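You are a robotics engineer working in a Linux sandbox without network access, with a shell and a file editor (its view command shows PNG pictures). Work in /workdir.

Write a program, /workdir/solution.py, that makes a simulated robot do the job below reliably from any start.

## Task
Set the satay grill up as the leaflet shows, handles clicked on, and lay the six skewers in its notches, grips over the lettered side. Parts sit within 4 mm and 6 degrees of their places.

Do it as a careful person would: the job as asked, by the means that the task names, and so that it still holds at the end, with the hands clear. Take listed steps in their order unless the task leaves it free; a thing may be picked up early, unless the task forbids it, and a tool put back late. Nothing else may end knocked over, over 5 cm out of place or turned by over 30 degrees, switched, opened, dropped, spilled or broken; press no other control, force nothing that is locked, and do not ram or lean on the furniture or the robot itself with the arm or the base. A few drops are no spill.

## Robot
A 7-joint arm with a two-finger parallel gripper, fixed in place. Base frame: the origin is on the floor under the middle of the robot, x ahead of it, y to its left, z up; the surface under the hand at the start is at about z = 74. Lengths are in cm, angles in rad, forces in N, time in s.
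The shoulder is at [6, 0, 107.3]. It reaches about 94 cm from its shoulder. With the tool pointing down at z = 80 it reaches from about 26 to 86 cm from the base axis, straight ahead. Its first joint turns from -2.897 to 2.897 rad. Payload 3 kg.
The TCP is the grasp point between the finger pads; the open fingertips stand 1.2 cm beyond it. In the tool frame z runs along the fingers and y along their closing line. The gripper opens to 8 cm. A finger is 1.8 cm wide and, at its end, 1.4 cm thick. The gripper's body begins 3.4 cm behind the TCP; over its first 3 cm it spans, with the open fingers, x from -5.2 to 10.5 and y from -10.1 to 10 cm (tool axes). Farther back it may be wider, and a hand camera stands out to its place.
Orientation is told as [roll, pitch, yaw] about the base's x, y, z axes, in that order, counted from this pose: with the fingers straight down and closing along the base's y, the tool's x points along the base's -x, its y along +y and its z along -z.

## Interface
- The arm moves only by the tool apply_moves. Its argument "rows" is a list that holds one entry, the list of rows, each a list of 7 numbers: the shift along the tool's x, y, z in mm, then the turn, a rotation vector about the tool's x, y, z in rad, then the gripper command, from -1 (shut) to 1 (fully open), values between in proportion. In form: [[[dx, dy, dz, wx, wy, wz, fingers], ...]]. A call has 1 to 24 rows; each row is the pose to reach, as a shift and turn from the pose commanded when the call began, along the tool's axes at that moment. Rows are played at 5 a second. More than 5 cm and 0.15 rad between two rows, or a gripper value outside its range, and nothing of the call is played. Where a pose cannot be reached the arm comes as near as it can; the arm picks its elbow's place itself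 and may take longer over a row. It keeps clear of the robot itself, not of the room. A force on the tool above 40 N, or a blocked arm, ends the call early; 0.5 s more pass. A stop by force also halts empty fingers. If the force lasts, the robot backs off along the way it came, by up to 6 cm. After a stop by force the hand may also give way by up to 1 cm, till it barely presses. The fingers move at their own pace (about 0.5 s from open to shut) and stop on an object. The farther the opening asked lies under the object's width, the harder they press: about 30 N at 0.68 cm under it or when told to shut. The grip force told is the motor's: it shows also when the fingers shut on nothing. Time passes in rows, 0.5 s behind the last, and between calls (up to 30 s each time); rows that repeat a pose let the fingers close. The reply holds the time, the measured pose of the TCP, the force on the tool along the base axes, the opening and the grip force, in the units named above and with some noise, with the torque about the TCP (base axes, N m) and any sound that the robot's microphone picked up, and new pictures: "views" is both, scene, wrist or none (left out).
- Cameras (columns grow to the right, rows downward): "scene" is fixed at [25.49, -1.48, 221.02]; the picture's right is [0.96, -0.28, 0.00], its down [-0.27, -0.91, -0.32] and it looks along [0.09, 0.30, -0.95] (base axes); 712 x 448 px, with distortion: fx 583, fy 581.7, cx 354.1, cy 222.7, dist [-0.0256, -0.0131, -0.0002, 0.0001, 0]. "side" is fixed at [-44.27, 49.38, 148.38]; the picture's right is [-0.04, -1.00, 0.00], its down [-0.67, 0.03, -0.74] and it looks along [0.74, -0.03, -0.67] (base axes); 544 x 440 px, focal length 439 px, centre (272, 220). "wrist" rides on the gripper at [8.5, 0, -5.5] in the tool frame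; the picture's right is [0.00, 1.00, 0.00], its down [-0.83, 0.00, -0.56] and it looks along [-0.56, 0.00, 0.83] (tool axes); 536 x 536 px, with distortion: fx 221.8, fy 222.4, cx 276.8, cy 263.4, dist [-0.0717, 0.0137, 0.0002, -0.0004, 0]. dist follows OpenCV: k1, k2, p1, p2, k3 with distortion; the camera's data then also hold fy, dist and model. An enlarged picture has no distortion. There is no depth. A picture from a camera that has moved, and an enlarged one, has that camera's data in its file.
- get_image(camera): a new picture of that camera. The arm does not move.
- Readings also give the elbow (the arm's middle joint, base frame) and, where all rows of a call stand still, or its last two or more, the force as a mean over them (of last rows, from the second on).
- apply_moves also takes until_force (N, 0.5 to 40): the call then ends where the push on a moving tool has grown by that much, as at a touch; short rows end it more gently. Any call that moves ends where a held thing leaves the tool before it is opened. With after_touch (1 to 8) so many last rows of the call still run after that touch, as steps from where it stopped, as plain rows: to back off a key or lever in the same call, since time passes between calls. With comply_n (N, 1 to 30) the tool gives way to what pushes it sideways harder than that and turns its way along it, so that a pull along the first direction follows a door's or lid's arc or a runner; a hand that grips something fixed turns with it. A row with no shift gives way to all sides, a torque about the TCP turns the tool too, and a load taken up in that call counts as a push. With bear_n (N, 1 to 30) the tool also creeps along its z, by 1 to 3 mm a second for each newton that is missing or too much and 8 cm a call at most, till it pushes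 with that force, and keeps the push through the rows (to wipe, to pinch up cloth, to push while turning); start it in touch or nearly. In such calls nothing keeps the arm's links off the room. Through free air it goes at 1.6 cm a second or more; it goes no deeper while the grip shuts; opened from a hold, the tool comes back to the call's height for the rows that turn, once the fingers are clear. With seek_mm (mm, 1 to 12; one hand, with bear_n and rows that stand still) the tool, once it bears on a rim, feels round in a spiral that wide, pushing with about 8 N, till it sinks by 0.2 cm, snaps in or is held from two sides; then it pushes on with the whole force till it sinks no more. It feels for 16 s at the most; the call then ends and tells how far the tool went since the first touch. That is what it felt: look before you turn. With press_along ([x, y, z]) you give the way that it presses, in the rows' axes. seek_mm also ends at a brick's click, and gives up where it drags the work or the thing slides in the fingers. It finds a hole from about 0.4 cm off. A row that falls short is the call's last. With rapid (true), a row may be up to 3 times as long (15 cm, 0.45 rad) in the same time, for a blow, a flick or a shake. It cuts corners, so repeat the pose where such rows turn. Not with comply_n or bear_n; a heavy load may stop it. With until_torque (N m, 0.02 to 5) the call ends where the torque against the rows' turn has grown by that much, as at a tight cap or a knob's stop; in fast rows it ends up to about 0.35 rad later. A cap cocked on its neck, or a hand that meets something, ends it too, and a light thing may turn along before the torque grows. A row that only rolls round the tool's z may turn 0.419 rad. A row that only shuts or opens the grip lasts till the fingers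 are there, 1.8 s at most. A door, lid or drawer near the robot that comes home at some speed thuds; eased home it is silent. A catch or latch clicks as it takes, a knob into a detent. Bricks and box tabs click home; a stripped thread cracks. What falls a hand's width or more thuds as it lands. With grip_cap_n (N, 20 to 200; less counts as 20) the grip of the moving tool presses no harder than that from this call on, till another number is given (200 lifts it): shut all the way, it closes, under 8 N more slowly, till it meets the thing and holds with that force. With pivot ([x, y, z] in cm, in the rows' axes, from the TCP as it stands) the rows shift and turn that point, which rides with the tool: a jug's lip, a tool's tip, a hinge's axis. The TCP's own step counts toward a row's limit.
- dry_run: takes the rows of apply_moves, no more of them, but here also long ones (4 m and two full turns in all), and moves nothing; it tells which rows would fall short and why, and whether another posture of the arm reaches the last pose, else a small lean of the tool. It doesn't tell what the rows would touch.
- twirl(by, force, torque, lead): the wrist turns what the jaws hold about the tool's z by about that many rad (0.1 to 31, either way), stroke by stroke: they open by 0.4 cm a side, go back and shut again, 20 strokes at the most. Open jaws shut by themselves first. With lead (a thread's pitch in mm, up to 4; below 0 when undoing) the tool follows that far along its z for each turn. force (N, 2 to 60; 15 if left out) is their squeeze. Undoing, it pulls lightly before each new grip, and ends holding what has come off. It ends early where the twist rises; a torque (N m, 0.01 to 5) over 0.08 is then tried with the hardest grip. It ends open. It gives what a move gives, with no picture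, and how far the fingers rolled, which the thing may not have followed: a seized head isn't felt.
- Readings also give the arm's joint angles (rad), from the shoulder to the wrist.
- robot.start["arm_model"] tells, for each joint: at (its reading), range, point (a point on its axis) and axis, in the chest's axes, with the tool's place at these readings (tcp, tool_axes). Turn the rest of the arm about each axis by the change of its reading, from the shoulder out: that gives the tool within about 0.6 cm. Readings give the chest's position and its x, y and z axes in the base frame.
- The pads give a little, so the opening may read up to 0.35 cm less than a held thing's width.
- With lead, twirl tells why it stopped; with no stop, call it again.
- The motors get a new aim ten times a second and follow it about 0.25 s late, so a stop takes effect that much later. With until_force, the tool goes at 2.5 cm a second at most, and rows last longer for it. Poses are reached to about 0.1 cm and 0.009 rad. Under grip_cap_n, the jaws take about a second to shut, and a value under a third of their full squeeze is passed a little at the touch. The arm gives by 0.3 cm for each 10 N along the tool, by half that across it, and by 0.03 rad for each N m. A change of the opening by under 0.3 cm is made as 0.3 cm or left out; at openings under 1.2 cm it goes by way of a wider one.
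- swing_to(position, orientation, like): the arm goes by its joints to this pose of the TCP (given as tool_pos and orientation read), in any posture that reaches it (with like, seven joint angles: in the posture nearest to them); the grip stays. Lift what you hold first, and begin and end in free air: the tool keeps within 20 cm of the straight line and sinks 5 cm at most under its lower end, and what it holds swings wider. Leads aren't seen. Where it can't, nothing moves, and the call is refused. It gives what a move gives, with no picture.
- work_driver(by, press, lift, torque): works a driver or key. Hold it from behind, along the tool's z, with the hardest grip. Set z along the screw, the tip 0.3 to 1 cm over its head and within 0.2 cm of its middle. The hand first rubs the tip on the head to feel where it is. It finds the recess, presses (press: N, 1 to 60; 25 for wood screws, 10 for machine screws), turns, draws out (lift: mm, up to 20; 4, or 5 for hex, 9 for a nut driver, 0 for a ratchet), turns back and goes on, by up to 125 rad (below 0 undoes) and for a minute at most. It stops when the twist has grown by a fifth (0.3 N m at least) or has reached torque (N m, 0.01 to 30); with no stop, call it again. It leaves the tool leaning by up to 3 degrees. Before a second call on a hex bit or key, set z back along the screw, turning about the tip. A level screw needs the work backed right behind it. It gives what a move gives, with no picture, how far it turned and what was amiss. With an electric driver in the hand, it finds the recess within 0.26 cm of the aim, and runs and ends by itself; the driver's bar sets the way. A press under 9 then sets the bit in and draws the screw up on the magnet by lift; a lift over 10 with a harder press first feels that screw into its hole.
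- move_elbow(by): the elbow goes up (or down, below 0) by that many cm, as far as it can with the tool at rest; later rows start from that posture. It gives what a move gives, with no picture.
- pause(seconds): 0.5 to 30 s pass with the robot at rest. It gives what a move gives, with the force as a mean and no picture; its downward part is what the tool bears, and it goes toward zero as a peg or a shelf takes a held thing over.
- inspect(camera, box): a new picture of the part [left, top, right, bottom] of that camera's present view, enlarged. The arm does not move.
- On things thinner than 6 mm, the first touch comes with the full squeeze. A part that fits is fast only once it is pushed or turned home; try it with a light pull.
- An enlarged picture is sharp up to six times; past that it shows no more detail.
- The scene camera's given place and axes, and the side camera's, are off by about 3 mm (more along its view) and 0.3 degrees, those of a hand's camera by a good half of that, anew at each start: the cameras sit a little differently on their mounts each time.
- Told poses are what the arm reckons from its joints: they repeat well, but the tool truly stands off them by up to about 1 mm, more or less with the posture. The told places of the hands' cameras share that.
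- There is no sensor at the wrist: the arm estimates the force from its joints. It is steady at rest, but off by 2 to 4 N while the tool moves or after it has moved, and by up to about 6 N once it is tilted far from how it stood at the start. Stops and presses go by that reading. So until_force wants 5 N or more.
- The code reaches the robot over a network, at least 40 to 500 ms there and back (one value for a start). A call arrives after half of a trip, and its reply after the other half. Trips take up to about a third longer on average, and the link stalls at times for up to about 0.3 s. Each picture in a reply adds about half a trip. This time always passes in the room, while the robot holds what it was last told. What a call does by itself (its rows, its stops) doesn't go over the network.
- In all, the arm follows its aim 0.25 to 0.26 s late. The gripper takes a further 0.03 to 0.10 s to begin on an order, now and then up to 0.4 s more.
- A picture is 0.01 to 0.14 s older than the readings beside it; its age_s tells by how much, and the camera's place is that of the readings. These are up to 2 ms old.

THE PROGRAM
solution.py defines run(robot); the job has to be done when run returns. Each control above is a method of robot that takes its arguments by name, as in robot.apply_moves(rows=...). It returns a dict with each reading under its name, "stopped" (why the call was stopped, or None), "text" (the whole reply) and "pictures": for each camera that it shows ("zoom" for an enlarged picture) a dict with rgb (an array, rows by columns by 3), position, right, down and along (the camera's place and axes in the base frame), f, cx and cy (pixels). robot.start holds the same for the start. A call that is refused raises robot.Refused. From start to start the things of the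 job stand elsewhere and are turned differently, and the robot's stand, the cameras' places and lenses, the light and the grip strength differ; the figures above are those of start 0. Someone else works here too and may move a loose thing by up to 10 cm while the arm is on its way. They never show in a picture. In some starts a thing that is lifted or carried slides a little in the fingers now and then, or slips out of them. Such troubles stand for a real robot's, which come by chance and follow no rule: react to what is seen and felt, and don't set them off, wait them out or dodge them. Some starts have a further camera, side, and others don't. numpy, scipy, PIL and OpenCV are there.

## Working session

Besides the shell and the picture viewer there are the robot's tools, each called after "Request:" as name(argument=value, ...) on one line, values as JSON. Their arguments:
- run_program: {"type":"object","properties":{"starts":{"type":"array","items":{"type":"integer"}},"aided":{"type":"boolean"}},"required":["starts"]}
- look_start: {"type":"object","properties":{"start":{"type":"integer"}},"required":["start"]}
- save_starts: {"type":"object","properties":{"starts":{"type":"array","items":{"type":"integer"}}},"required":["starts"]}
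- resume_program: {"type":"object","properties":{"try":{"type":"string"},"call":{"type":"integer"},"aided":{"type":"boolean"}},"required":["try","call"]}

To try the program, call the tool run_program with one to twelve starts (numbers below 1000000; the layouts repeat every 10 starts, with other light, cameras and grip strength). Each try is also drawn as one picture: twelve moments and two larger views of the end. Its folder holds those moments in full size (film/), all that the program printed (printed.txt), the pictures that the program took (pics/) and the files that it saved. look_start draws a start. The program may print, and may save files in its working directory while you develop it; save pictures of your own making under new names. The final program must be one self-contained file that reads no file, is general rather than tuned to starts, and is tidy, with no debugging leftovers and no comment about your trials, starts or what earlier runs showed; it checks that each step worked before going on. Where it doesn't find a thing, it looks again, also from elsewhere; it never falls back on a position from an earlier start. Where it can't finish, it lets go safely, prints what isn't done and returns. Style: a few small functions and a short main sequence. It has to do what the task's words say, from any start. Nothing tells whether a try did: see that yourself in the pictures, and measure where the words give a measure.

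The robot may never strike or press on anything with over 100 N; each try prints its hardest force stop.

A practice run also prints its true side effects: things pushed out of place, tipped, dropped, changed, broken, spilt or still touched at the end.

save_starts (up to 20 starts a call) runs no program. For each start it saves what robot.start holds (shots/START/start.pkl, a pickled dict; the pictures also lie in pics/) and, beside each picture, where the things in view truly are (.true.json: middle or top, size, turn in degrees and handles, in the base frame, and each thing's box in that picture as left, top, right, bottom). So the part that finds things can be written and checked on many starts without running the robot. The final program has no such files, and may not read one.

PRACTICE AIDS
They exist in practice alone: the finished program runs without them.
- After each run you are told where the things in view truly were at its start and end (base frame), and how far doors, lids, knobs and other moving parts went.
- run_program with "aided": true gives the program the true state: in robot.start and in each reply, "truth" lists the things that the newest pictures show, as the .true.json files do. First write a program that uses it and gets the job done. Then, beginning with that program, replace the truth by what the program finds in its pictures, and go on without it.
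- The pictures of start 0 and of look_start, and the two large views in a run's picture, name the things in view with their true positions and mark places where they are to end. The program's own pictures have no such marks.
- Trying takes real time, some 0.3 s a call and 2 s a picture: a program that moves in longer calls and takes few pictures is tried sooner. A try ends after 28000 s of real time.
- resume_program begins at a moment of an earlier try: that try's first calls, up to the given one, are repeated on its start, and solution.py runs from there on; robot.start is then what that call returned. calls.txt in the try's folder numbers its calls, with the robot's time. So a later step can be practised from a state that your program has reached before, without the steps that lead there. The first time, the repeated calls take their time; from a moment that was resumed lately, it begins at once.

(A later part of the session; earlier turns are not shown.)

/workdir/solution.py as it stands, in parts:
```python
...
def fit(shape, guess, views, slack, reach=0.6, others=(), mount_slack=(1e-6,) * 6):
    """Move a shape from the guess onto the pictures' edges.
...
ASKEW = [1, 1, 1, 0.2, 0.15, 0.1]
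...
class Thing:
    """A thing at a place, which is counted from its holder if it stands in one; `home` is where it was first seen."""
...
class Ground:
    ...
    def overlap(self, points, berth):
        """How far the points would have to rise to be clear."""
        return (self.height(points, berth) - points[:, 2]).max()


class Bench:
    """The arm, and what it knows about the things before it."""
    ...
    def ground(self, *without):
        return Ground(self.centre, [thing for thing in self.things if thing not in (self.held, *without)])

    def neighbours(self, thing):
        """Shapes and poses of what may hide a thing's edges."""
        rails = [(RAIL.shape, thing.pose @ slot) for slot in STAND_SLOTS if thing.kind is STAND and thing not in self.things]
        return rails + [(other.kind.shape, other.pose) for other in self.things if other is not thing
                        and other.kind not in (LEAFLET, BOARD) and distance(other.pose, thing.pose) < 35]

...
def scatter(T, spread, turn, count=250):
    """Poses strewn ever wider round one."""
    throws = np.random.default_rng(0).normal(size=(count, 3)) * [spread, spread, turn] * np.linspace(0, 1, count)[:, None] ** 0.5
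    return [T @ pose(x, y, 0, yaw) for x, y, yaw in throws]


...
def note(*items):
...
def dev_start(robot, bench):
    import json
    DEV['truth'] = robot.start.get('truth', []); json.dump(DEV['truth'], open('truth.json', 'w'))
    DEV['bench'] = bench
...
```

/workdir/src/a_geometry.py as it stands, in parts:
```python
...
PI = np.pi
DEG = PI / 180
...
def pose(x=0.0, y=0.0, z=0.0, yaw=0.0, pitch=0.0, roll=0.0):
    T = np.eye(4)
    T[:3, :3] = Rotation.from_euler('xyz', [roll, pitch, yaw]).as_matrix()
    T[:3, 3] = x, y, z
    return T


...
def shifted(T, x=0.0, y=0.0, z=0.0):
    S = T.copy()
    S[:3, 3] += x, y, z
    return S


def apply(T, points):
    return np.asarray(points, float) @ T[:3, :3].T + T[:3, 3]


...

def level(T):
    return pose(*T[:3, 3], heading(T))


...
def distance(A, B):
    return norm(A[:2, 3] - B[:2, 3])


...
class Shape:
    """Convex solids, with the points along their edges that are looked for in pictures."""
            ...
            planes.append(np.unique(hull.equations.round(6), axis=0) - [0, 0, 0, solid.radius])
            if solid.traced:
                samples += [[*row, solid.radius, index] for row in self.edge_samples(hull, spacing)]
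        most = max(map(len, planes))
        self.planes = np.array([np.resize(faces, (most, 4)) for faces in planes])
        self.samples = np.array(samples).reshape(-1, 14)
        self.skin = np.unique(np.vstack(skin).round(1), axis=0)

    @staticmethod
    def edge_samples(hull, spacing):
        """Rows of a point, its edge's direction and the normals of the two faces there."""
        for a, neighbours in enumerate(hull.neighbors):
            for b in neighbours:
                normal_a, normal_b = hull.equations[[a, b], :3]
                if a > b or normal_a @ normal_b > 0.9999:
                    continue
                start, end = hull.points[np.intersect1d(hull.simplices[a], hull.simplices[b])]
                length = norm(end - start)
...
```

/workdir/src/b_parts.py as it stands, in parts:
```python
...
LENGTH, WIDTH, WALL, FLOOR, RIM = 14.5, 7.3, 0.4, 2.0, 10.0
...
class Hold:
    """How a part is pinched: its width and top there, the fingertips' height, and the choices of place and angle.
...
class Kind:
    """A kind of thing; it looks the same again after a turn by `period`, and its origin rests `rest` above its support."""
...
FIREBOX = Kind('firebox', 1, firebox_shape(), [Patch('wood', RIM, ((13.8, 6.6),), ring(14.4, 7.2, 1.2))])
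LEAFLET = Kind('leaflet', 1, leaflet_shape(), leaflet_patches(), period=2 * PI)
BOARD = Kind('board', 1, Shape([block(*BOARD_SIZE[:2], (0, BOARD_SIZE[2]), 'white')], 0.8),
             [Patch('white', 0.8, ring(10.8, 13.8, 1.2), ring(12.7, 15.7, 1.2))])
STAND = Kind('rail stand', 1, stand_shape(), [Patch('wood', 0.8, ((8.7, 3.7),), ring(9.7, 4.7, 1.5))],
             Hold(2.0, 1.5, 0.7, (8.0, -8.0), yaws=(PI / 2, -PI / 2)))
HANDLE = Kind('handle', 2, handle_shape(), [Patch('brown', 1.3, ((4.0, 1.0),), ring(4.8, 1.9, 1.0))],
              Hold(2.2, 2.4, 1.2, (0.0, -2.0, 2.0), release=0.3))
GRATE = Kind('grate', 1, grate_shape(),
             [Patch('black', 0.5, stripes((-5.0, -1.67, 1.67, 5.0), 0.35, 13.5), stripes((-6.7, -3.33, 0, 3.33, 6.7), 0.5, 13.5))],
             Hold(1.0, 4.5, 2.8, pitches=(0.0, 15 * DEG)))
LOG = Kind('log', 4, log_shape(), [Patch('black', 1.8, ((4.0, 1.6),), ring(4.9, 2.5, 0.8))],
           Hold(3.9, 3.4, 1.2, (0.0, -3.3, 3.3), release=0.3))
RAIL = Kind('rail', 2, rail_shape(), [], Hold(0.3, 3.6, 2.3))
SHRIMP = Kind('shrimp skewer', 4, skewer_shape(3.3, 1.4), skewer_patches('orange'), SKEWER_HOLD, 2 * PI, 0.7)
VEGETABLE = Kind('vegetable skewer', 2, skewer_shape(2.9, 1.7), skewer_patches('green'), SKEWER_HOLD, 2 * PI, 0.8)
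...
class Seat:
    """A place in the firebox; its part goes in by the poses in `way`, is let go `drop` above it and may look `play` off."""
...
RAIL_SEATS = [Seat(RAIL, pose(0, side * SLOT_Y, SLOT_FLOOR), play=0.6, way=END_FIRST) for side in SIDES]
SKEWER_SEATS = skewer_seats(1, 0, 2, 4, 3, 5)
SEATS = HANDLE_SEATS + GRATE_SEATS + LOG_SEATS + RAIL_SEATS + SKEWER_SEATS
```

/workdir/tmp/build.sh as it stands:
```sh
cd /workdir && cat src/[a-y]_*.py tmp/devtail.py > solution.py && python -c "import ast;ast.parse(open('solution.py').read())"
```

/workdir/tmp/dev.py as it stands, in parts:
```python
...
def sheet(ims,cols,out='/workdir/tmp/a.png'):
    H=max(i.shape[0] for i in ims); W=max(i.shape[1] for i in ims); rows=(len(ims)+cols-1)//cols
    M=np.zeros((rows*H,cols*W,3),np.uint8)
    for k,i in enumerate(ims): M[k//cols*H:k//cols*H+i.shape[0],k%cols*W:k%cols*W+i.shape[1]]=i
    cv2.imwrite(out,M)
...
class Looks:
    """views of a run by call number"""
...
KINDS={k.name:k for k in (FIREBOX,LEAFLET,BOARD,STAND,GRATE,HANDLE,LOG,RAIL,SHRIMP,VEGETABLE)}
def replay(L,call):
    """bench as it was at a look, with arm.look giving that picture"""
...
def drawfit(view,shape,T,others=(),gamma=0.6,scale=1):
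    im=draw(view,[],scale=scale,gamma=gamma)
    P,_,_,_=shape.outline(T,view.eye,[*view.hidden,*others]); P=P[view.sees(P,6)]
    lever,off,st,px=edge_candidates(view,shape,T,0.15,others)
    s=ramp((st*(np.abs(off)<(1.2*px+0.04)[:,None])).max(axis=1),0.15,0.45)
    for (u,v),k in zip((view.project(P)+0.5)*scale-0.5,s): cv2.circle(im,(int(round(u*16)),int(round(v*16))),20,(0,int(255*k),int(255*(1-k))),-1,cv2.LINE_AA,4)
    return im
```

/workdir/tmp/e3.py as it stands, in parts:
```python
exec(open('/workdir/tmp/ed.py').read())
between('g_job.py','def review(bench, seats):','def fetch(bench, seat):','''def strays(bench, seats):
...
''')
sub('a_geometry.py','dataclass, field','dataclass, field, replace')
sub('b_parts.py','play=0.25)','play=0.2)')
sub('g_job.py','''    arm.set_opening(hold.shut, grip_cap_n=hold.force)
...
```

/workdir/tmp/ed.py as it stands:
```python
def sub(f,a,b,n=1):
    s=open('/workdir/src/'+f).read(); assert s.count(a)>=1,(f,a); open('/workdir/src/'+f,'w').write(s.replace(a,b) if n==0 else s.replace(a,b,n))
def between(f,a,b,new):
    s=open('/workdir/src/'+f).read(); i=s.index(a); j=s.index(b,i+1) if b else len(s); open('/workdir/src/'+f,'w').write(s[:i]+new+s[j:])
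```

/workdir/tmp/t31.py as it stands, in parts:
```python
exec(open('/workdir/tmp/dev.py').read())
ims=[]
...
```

View /workdir/tmp/a.png

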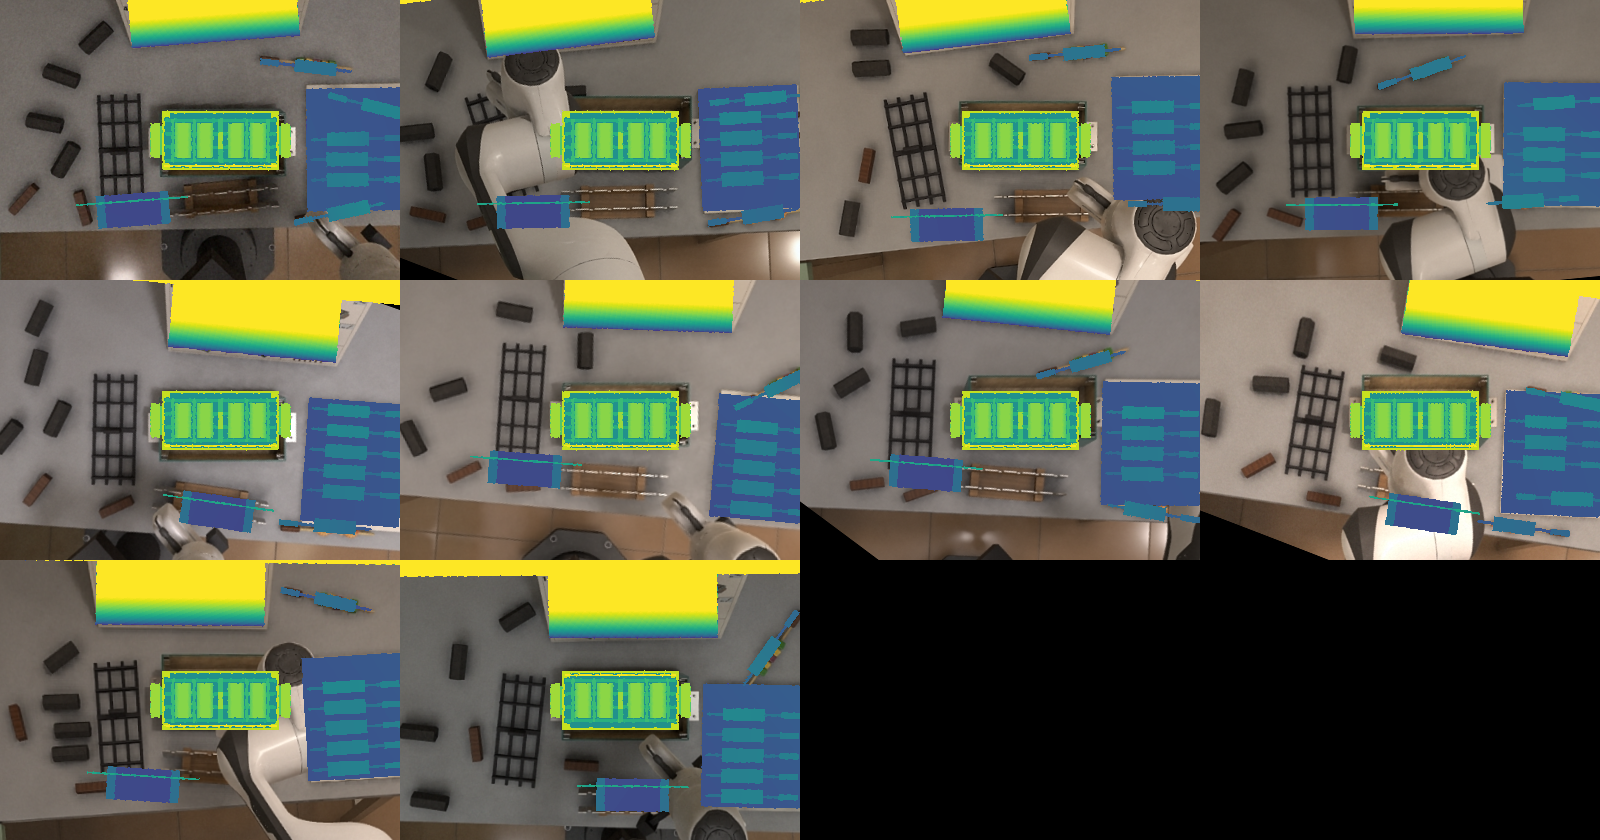

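```bash
cd /workdir; cat > tmp/e4.py <<'E'
exec(open('/workdir/tmp/ed.py').read())
sub('a_geometry.py','''def level(T):''','''def lean(T):
    """How far a pose is rolled about its own x axis."""
    return np.arctan2(T[2, 1], T[2, 2])


def level(T):''')
sub('a_geometry.py','''    @staticmethod
    def edge_samples''','''    def moved(self, T):
        return Shape([replace(solid, corners=apply(T, solid.corners)) for solid in self.solids])

    @staticmethod
    def edge_samples''')
sub('b_parts.py','''SHRIMP = Kind(''','''LYING = pose(0, -1.8, 0.15, roll=-PI / 2)
FALLEN_RAIL = Kind('fallen rail', 0, RAIL.shape.moved(LYING), [], Hold(3.6, 0.3, -0.05, release=0.6), 2 * PI)
SHRIMP = Kind(''')
sub('b_parts.py','''SKEWER_SEATS =''','''RAIL_PROPS = [Seat(FALLEN_RAIL, pose(yaw=yaw) @ pose(0, 0.15 - LENGTH, RIM + 0.15, roll=19 * DEG), 0.1) for yaw in (PI / 2, -PI / 2)]
SKEWER_SEATS =''')
E
python tmp/e4.py; sh tmp/build.sh
cat > tmp/mkresume.py <<'E'
# usage: mkresume.py run_start look_call experiment.py : solution.py = build + state at that look + experiment
exec(open('/workdir/tmp/dev.py').read())
L=Looks(sys.argv[1]); r=L.rows[L.calls.index(int(sys.argv[2]))]; b,v=replay(L,r[0])
first=[q[6] for q in L.rows if q[6] and len(q[6]['things'])>10][0]
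table=[c[:2].round(1).tolist() for n,P,h in first['things'] if h is None for c in apply(np.array(P),KINDS[n].shape.solids[0].corners)]
home=[P for n,P,h in first['things'] if n=='rail stand'][0]
st=dict(r[6],mount=r[5] if r[1]=='wrist' else None,greys={n:[g.tolist() for g in c.greys[:7]] for n,c in L.cams.items()},table=table,home=home,shoulder=b.arm.shoulder.tolist(),calls=r[0])
os.system('sh /workdir/tmp/build.sh')
open('/workdir/solution.py','a').write('\nSTATE='+repr(st)+'''
def dev_resume(robot):
    class R: start = dict(robot.start, pictures={'wrist': 0, 'scene': 0}, arm_model={'point': [0, 0]}, **{'chest position': STATE['shoulder']})
    b = Bench(R); b.arm.robot = robot; b.arm.reply = robot.pause(seconds=0.5); b.missing = []; dev_start(robot, b)
    K = {k.name: k for k in (FIREBOX, LEAFLET, BOARD, STAND, GRATE, HANDLE, LOG, RAIL, SHRIMP, VEGETABLE)}
    b.things = [Thing(K[n], np.array(P)) for n, P, h in STATE['things']]
    for t, (n, P, h) in zip(b.things, STATE['things']):
        t.holder = None if h is None else b.things[h]
        t.home = np.array(STATE['home']) if t.kind is STAND else t.place
        if h == 0: t.seat = min((s for s in SEATS if s.kind is t.kind), key=lambda s: distance(s.place, t.place))
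    b.box = b.things[0]; b.centre = np.array(STATE['centre']); b.table = STATE['table']
    b.arm.cameras['wrist'].mount = np.array(STATE['mount'])
    for n, g in STATE['greys'].items(): b.arm.cameras[n].greys = [np.array(x) for x in g]
    return b
'''+open(sys.argv[3]).read())
E
cat > tmp/t32.py <<'E'
exec(open('/workdir/tmp/dev.py').read())
L=Looks('027_start48'); calls=[296,298,300]
b,v=replay(L,300); views=[L[c] for c in calls]
lost=Thing(RAIL,pose(49.2,32.57,84,-96.58*DEG)); ground=b.ground(); t0=time.time(); fits=[]
for i,T in enumerate(scatter(lost.pose,5,0.6,120)):
  for yaw in (0,PI):
    G=T@pose(yaw=yaw); G=shifted(G,z=ground.overlap(apply(G,FALLEN_RAIL.shape.skin),0))
    fits.append(((i,yaw),fit(FALLEN_RAIL.shape,G,views,ASKEW,2.0,b.neighbours(lost))))
fits.sort(key=lambda f:-f[1].support); print(time.time()-t0)
for g,f in fits[:8]: note(g,f)
sheet([drawfit(v,FALLEN_RAIL.shape,fits[0][1].pose,b.neighbours(lost))[:400,60:480] for v in views],3)
E
python tmp/t32.py
```

```text
63.11725926399231
[300 0s] (102, 3.141592653589793) [46.03 33.81 74.11 83.06 -0.07 -3.75] s=0.81 n=967
[300 0s] (60, 3.141592653589793) [45.92 33.78 74.4 83.75 -2.36 2.2] s=0.64 n=864
[300 0s] (68, 3.141592653589793) [45.49 29.35 74.11 83.2 0.12 -3.84] s=0.62 n=970
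[300 0s] (85, 3.141592653589793) [45.49 29.34 74.12 83.21 0.13 -3.84] s=0.62 n=966
[300 0s] (91, 3.141592653589793) [46.58 38.29 74.13 82.97 -0.14 -4.12] s=0.61 n=976
[300 0s] (102, 0) [46.01 33.84 74.07 -96.95 -0.13 1.39] s=0.53 n=1049
[300 0s] (87, 3.141592653589793) [45.84 33.85 74.71 82.07 3.19 3.78] s=0.52 n=930
[300 0s] (105, 3.141592653589793) [45.89 32.84 74.1 83.18 0.2 -2.92] s=0.50 n=925
```

```bash
cd /workdir; wc -l src/*; cat src/a_geometry.py src/b_parts.py
```

```text
  180 src/a_geometry.py
  195 src/b_parts.py
  267 src/c_seeing.py
  120 src/d_arm.py
  376 src/e_bench.py
   97 src/f_plans.py
  254 src/g_job.py
 1489 total
"""Sets up the satay grill: handles, grate, charcoal, rails and skewers, in the leaflet's order.

Lengths are in cm, angles in rad, poses are 4 x 4 matrices in the base frame.
"""
import itertools
from contextlib import suppress
from dataclasses import dataclass, field, replace
from functools import lru_cache

import cv2
import numpy as np
from numpy.linalg import inv, norm
from scipy import ndimage
from scipy.spatial import ConvexHull
from scipy.spatial.transform import Rotation

PI = np.pi
DEG = PI / 180


class Trouble(Exception):
    """A step did not go as planned."""


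# ---------------------------------------------------------------- poses

def pose(x=0.0, y=0.0, z=0.0, yaw=0.0, pitch=0.0, roll=0.0):
    T = np.eye(4)
    T[:3, :3] = Rotation.from_euler('xyz', [roll, pitch, yaw]).as_matrix()
    T[:3, 3] = x, y, z
    return T


def step_pose(step):
    """The pose made of a shift and a rotation vector."""
    T = np.eye(4)
    T[:3, :3] = Rotation.from_rotvec(step[3:]).as_matrix()
    T[:3, 3] = step[:3]
    return T


def step_between(A, B):
    """The shift and rotation vector that lead from A to B, in A's axes."""
    D = inv(A) @ B
    return np.r_[D[:3, 3], Rotation.from_matrix(D[:3, :3]).as_rotvec()]


def shifted(T, x=0.0, y=0.0, z=0.0):
    S = T.copy()
    S[:3, 3] += x, y, z
    return S


def apply(T, points):
    return np.asarray(points, float) @ T[:3, :3].T + T[:3, 3]


def heading(T):
    return np.arctan2(T[1, 0], T[0, 0])


def lean(T):
    """How far a pose is rolled about its own x axis."""
    return np.arctan2(T[2, 1], T[2, 2])


def level(T):
    return pose(*T[:3, 3], heading(T))


def wrap(angle):
    return (angle + PI) % (2 * PI) - PI


def unit(v):
    return v / (norm(v, axis=-1, keepdims=True) + 1e-12)


def distance(A, B):
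    return norm(A[:2, 3] - B[:2, 3])


# ---------------------------------------------------------------- shapes

@dataclass
class Solid:
    """The convex hull of some corners, grown by a radius."""
    corners: np.ndarray
    material: str
    radius: float = 0.0
    traced: bool = True


def span(extent):
    return (-extent, extent) if np.isscalar(extent) else sorted(extent)


def block(x, y, z, material, radius=0.0, traced=True):
    """A block; each extent is a pair of limits or a half width."""
    limits = [(low + radius, high - radius) for low, high in map(span, (x, y, z))]
    return Solid(np.array(list(itertools.product(*limits))), material, radius, traced)


def prism(outline, axis, extent, material, radius=0.0, traced=True):
    corners = [np.insert(np.array(point, float), axis, end) for point in outline for end in span(extent)]
    return Solid(np.array(corners), material, radius, traced)


class Shape:
    """Convex solids, with the points along their edges that are looked for in pictures."""

    def __init__(self, solids, spacing=0.4):
        self.solids = solids
        self.materials = np.array([solid.material for solid in solids])
        self.corners = np.vstack([solid.corners for solid in solids])
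        planes, samples, skin = [], [], []
        for index, solid in enumerate(solids):
            hull = ConvexHull(solid.corners)
            for a, b in {pair for face in hull.simplices for pair in itertools.combinations(sorted(face), 2)}:
                skin.append(np.linspace(*hull.points[[a, b]], int(norm(hull.points[a] - hull.points[b]) / 0.9) + 2))
            planes.append(np.unique(hull.equations.round(6), axis=0) - [0, 0, 0, solid.radius])
            if solid.traced:
                samples += [[*row, solid.radius, index] for row in self.edge_samples(hull, spacing)]
        most = max(map(len, planes))
        self.planes = np.array([np.resize(faces, (most, 4)) for faces in planes])
        self.samples = np.array(samples).reshape(-1, 14)
        self.skin = np.unique(np.vstack(skin).round(1), axis=0)

    def moved(self, T):
        return Shape([replace(solid, corners=apply(T, solid.corners)) for solid in self.solids])

    @staticmethod
    def edge_samples(hull, spacing):
        """Rows of a point, its edge's direction and the normals of the two faces there."""
        for a, neighbours in enumerate(hull.neighbors):
            for b in neighbours:
                normal_a, normal_b = hull.equations[[a, b], :3]
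                if a > b or normal_a @ normal_b > 0.9999:
                    continue
                start, end = hull.points[np.intersect1d(hull.simplices[a], hull.simplices[b])]
                length = norm(end - start)
                count = int(np.ceil(length / spacing)) if length > 0.15 else 0
                for share in (np.arange(count) + 0.5) / max(count, 1):
                    yield [*(start + share * (end - start)), *unit(end - start), *normal_a, *normal_b]

    def entries(self, T, eye, points):
        """Where the rays from the eye enter each solid: 1 is at the point, infinity a miss."""
        back = inv(T)
        eye = apply(back, eye)
        rate = np.einsum('nc,skc->nsk', apply(back, points) - eye, self.planes[..., :3]) + 1e-12
        crossing = -(self.planes[..., :3] @ eye + self.planes[..., 3]) / rate
        enter = np.where(rate < 0, crossing, 0).max(axis=2)
        leave = np.where(rate > 0, crossing, np.inf).min(axis=2)
        return np.where((0 < enter) & (enter < leave), enter, np.inf)

    def outline(self, T, eye, others=()):
        """Visible silhouette points (on charcoal also creases), with their directions, normals and materials."""
        point = apply(T, self.samples[:, :3])
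        along, normal_a, normal_b = (self.samples[:, i:i + 3] @ T[:3, :3].T for i in (3, 6, 9))
        ray = point - eye
        facing_a, facing_b = (-(normal * unit(ray)).sum(1) for normal in (normal_a, normal_b))
        owner = self.samples[:, 13].astype(int)
        crease = (np.minimum(facing_a, facing_b) > 0.15) & (self.materials[owner] == 'charcoal')
        keep = ((facing_a > 0) != (facing_b > 0)) | crease
        keep &= np.abs((unit(ray) * along).sum(1)) < 0.97
        keep &= (np.maximum(facing_a, facing_b) > 0.35) | (self.materials[owner] != 'teal')
        out = unit(np.cross(along, ray))
        out *= np.sign((out * (normal_a + normal_b)).sum(1))[:, None]
        point, along, out = (point + self.samples[:, 12:13] * out)[keep], along[keep], out[keep]
        owner, material = owner[keep], np.where(crease, 'crease', self.materials[owner])[keep]
        entry = self.entries(T, eye, point + 0.12 * out)
        entry[np.arange(len(owner)), owner] = np.inf
        nearest, backdrop = entry.min(axis=1), self.materials[entry.argmin(axis=1)]
        keep = (nearest > 0.99) & (np.isinf(nearest) | (backdrop != material) | (material == 'steel'))
        for shape, place in others:
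            for aside in (-0.1, 0.2):
                entry = shape.entries(place, eye, point + aside * out)
                blends = np.isfinite(entry[:, shape.materials == 'black']).any(axis=1) & (material == 'black')
                keep &= (entry.min(axis=1) > 1.02) & ~blends
        return point[keep], along[keep], out[keep], material[keep]


# ---------------------------------------------------------------- the kit

# The firebox: origin on the table, x along it, the lettered side towards -y.
TABLE = 74.0
LENGTH, WIDTH, WALL, FLOOR, RIM = 14.5, 7.3, 0.4, 2.0, 10.0
TAB, PEG_TOP, PEG_X, PEG_Y = 6.45, 7.85, 16.3, 2.4
LEDGE, SLOT_FLOOR, SLOT_Y = 4.2, 8.2, 6.32
NOTCHES = 4.5 * (np.arange(6) - 2.5)
NOTCH_FLOOR = 2.7
SIDES = (-1, 1)
STAND_SLOTS = [pose(0, 2.2 * side, 0.5) for side in SIDES]
BOARD_SIZE = (12.3, 15.3, 0.8)


def firebox_shape():
    solids = []
    for side in SIDES:
        for x, y in ((LENGTH, (side * (WIDTH - WALL), side * WIDTH)), ((side * (LENGTH - WALL), side * LENGTH), WIDTH)):
            solids += [block(x, y, (RIM - 0.02, RIM), 'teal'), block(x, y, (FLOOR, RIM - 0.02), 'lining', traced=False)]
        solids += [block(LENGTH, (side * (WIDTH - 0.02), side * WIDTH), (FLOOR, RIM), 'teal'),
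                   block((side * (LENGTH - 0.02), side * LENGTH), WIDTH, (FLOOR, RIM), 'teal'),
                   block((side * LENGTH, side * 17.5), 3.5, (TAB - 0.3, TAB), 'steel', traced=False)]
        solids += [block((side * 12.7, side * (LENGTH - WALL)), (end * 5.8, end * (WIDTH - WALL)), (7.7, RIM + 0.2),
                         'steel', traced=False) for end in SIDES]
    return Shape(solids + [block(LENGTH, WIDTH, (FLOOR, FLOOR + 1), 'lining', traced=False)], 0.8)


def grate_shape():
    bars = [block((x - 0.35, x + 0.35), 13.8, (0, 0.6), 'black', 0.05) for x in (-5.0, -1.67, 1.67, 5.0)]
    ribs = [block(5.4, (y - half, y + half), (0, 1.35), 'black', 0.1)
            for y, half in ((-11.9, 0.3), (-6.6, 0.3), (0, 0.55), (6.6, 0.3), (11.9, 0.3))]
    return Shape(bars + ribs + [block(2.0, 0.5, (1.0, 4.5), 'black', 0.2)], 0.7)


def rail_shape():
    solids = [block(13.95, 0.15, (0, NOTCH_FLOOR), 'steel')]
    for left, right in zip(np.r_[-14.67, NOTCHES], np.r_[NOTCHES, 14.67]):
        tooth = [(max(left + 0.4, -13.95), NOTCH_FLOOR), (left + 0.72, 3.6), (right - 0.72, 3.6),
                 (min(right - 0.4, 13.95), NOTCH_FLOOR)]
        solids += [prism(tooth, 1, 0.15, 'steel'), block((left + 0.72, right - 0.72), 0.15, (3.59, 3.6), 'steel')]
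    return Shape(solids + [block((x - 0.4, x + 0.4), 0.15, (2.69, NOTCH_FLOOR), 'steel') for x in NOTCHES])


def skewer_shape(food_width, food_height):
    """Origin on the stick in the middle of the food, x towards the tip."""
    point = [(8.4, -0.28), (8.4, 0.28), (9.2, 0.1), (9.2, -0.1)]
    return Shape([block((-13.88, -9.25), 0.68, 0.58, 'brown', 0.25), block((-9.25, 8.4), 0.28, 0.1, 'bamboo'),
                  prism(point, 2, 0.1, 'bamboo'), block(5.15, food_width / 2, food_height / 2, 'food', traced=False)], 0.3)


@lru_cache(64)
def hand_shape(opening):
    """The hand in the tool's frame."""
    solids = [prism([(-2.0, -3.4), (2.0, -3.4), (2.7, -10.6), (-2.7, -10.6)], 1, 10.2, 'white'),
              block((-5.2, -2.0), 1.7, (-8.2, -4.5), 'white'),
              prism([(9.4, -4.6), (10.9, -6.6), (9.0, -8.0), (7.6, -6.0)], 1, 1.6, 'camera'),
              block(4.6, (-9.2, 9.2), (-14.5, -10.6), 'white')]
    for side in SIDES:
        inner, outer = side * opening / 2, side * (opening / 2 + 1.4)
        shank = [(inner + side * 0.8, -0.55), (outer, -0.55), (outer + side * 1.1, -2.3),
                 (outer + side * 1.1, -3.4), (inner + side * 0.8, -3.4)]
        solids += [block(0.9, (inner, outer), (-0.55, 1.2), 'black'), prism(shank, 0, 1.05, 'white')]
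    for solid in solids:
        solid.traced = False
    return Shape(solids)


def leaflet_shape():
    """The leaning sheet and the wall behind it; origin under the sheet's lower edge."""
    return Shape([prism([(0, 0), (14.9, 25.7), (16, 25.7), (16, 0)], 0, 21, 'paper'),
                  block(70, (16, 30), (0, 27), 'paper', traced=False)], 1.5)


def log_shape():
    return Shape([prism([(1.95 * np.cos(a), 1.7 + 1.95 * np.sin(a)) for a in np.arange(6) * PI / 3], 0, 4.25, 'charcoal')], 0.3)


def handle_shape():
    return Shape([block(4.2, 1.1, (0, 1.35), 'brown'), block(4.2, 1.1, (1.3, 2.4), 'brown', 0.25)], 0.25)


def stand_shape():
    return Shape([block(9, 4, (0, 0.5), 'wood'), *(block((side * 7, side * 9), 4, (0, 1.5), 'wood') for side in SIDES)])


@dataclass(frozen=True)
class Patch:
    """Seen from above at height z, the material fills the rectangles inside and is absent from those outside."""
    material: str
    z: float
    inside: tuple
    outside: tuple


def ring(x, y, width):
    """Four rectangles round one of half widths x and y."""
    return (*(((side * x, side * (x + width)), y) for side in SIDES),
            *((x + width, (side * y, side * (y + width))) for side in SIDES))


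def stripes(places, half_width, y):
    return tuple(((x - half_width, x + half_width), y) for x in places)


def leaflet_patches():
    """Three rows of drawings and the title."""
    rows = [Patch('ink', 1.73 * y, stripes((-13.6, 0, 13.6), 3, (y - 0.8, y + 0.8)),
                  stripes((-19.9, -6.8, 6.8, 19.9), 1, (y - 1, y + 1))) for y in (2.35, 6.5, 10.8)]
    return rows + [Patch('ink', 24.3, stripes([-11.5], 8.5, (13.7, 14.4)), stripes([9.5], 9.5, (13.7, 14.4)))]


def skewer_patches(food):
    return [Patch('brown', 1.6, stripes([-11.6], 2.2, 0.5), (((-14, -9.2), (1.1, 1.9)), ((-14, -9.2), (-1.9, -1.1)))),
            Patch('food', 1.8, ((5, 1.2),), ((8, (2.0, 2.6)), (8, (-2.6, -2.0)), *stripes((-6.4, 6.4), 0.6, 2))),
            Patch(food, 1.8, stripes((-3.75, 3.75), 1.25, 1.2), ())]


@dataclass(frozen=True)
class Hold:
    """How a part is pinched: its width and top there, the fingertips' height, and the choices of place and angle.

    The fingers open by `release` to let it go; `ledges` are further places (x, z) where it may be pressed on.
    They close to `shut`, with at most `force` newtons.
    """
    width: float
    top: float
    tips: float
    along: tuple = (0.0,)
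    pitches: tuple = (0.0,)
    yaws: tuple = (0.0, PI)
    release: float = 1.2
    ledges: tuple = ()
    shut: float = 0.0
    force: float = 200.0


@dataclass(eq=False)
class Kind:
    """A kind of thing; it looks the same again after a turn by `period`, and its origin rests `rest` above its support."""
    name: str
    count: int
    shape: Shape
    patches: list
    hold: Hold = None
    period: float = PI
    rest: float = 0.0


SKEWER_HOLD = Hold(1.4, 0.58, -0.55, (-11.0, -10.2, -12.6), (0.0, 15 * DEG, -15 * DEG, 30 * DEG),
                   ledges=((-7.2, 0.1), (7.2, 0.1)), shut=1.03, force=20.0)
FIREBOX = Kind('firebox', 1, firebox_shape(), [Patch('wood', RIM, ((13.8, 6.6),), ring(14.4, 7.2, 1.2))])
LEAFLET = Kind('leaflet', 1, leaflet_shape(), leaflet_patches(), period=2 * PI)
BOARD = Kind('board', 1, Shape([block(*BOARD_SIZE[:2], (0, BOARD_SIZE[2]), 'white')], 0.8),
             [Patch('white', 0.8, ring(10.8, 13.8, 1.2), ring(12.7, 15.7, 1.2))])
STAND = Kind('rail stand', 1, stand_shape(), [Patch('wood', 0.8, ((8.7, 3.7),), ring(9.7, 4.7, 1.5))],
             Hold(2.0, 1.5, 0.7, (8.0, -8.0), yaws=(PI / 2, -PI / 2)))
HANDLE = Kind('handle', 2, handle_shape(), [Patch('brown', 1.3, ((4.0, 1.0),), ring(4.8, 1.9, 1.0))],
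              Hold(2.2, 2.4, 1.2, (0.0, -2.0, 2.0), release=0.3))
GRATE = Kind('grate', 1, grate_shape(),
             [Patch('black', 0.5, stripes((-5.0, -1.67, 1.67, 5.0), 0.35, 13.5), stripes((-6.7, -3.33, 0, 3.33, 6.7), 0.5, 13.5))],
             Hold(1.0, 4.5, 2.8, pitches=(0.0, 15 * DEG)))
LOG = Kind('log', 4, log_shape(), [Patch('black', 1.8, ((4.0, 1.6),), ring(4.9, 2.5, 0.8))],
           Hold(3.9, 3.4, 1.2, (0.0, -3.3, 3.3), release=0.3))
RAIL = Kind('rail', 2, rail_shape(), [], Hold(0.3, 3.6, 2.3))
LYING = pose(0, -1.8, 0.15, roll=-PI / 2)
FALLEN_RAIL = Kind('fallen rail', 0, RAIL.shape.moved(LYING), [], Hold(3.6, 0.3, -0.05, release=0.6), 2 * PI)
SHRIMP = Kind('shrimp skewer', 4, skewer_shape(3.3, 1.4), skewer_patches('orange'), SKEWER_HOLD, 2 * PI, 0.7)
VEGETABLE = Kind('vegetable skewer', 2, skewer_shape(2.9, 1.7), skewer_patches('green'), SKEWER_HOLD, 2 * PI, 0.8)


@dataclass(eq=False)
class Seat:
    """A place in the firebox; its part goes in by the poses in `way`, is let go `drop` above it and may look `play` off."""
    kind: Kind
    place: np.ndarray
    drop: float = 0.05
    play: float = 0.3
    way: tuple = ()


def skewer_seats(*notches):
    return [Seat(VEGETABLE if i % 3 == 1 else SHRIMP, pose(NOTCHES[i], 0, SLOT_FLOOR + NOTCH_FLOOR + 0.15, PI / 2), play=0.2)
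            for i in notches]


HANDLE_SEATS = [Seat(HANDLE, pose(side * PEG_X, 0, TAB, PI / 2), RIM + 0.12 - TAB - HANDLE.hold.tips) for side in SIDES]
GRATE_SEATS = [Seat(GRATE, pose(0, 0, LEDGE, PI / 2))]
LOG_SEATS = [Seat(LOG, pose(side * x, 0, LEDGE + 0.6, PI / 2), drop) for x, drop in ((9.33, 0.05), (3.85, 1.1)) for side in SIDES]
END_FIRST = (*(pose(x, 0, z, pitch=3.5 * DEG) for x, z in ((-0.45, 3.4), (-0.45, 1.85), (0.25, 1.85))), pose(0.15, 0, 1.2))
RAIL_SEATS = [Seat(RAIL, pose(0, side * SLOT_Y, SLOT_FLOOR), play=0.6, way=END_FIRST) for side in SIDES]
RAIL_PROPS = [Seat(FALLEN_RAIL, pose(yaw=yaw) @ pose(0, 0.15 - LENGTH, RIM + 0.15, roll=19 * DEG), 0.1) for yaw in (PI / 2, -PI / 2)]
SKEWER_SEATS = skewer_seats(1, 0, 2, 4, 3, 5)
SEATS = HANDLE_SEATS + GRATE_SEATS + LOG_SEATS + RAIL_SEATS + SKEWER_SEATS
```

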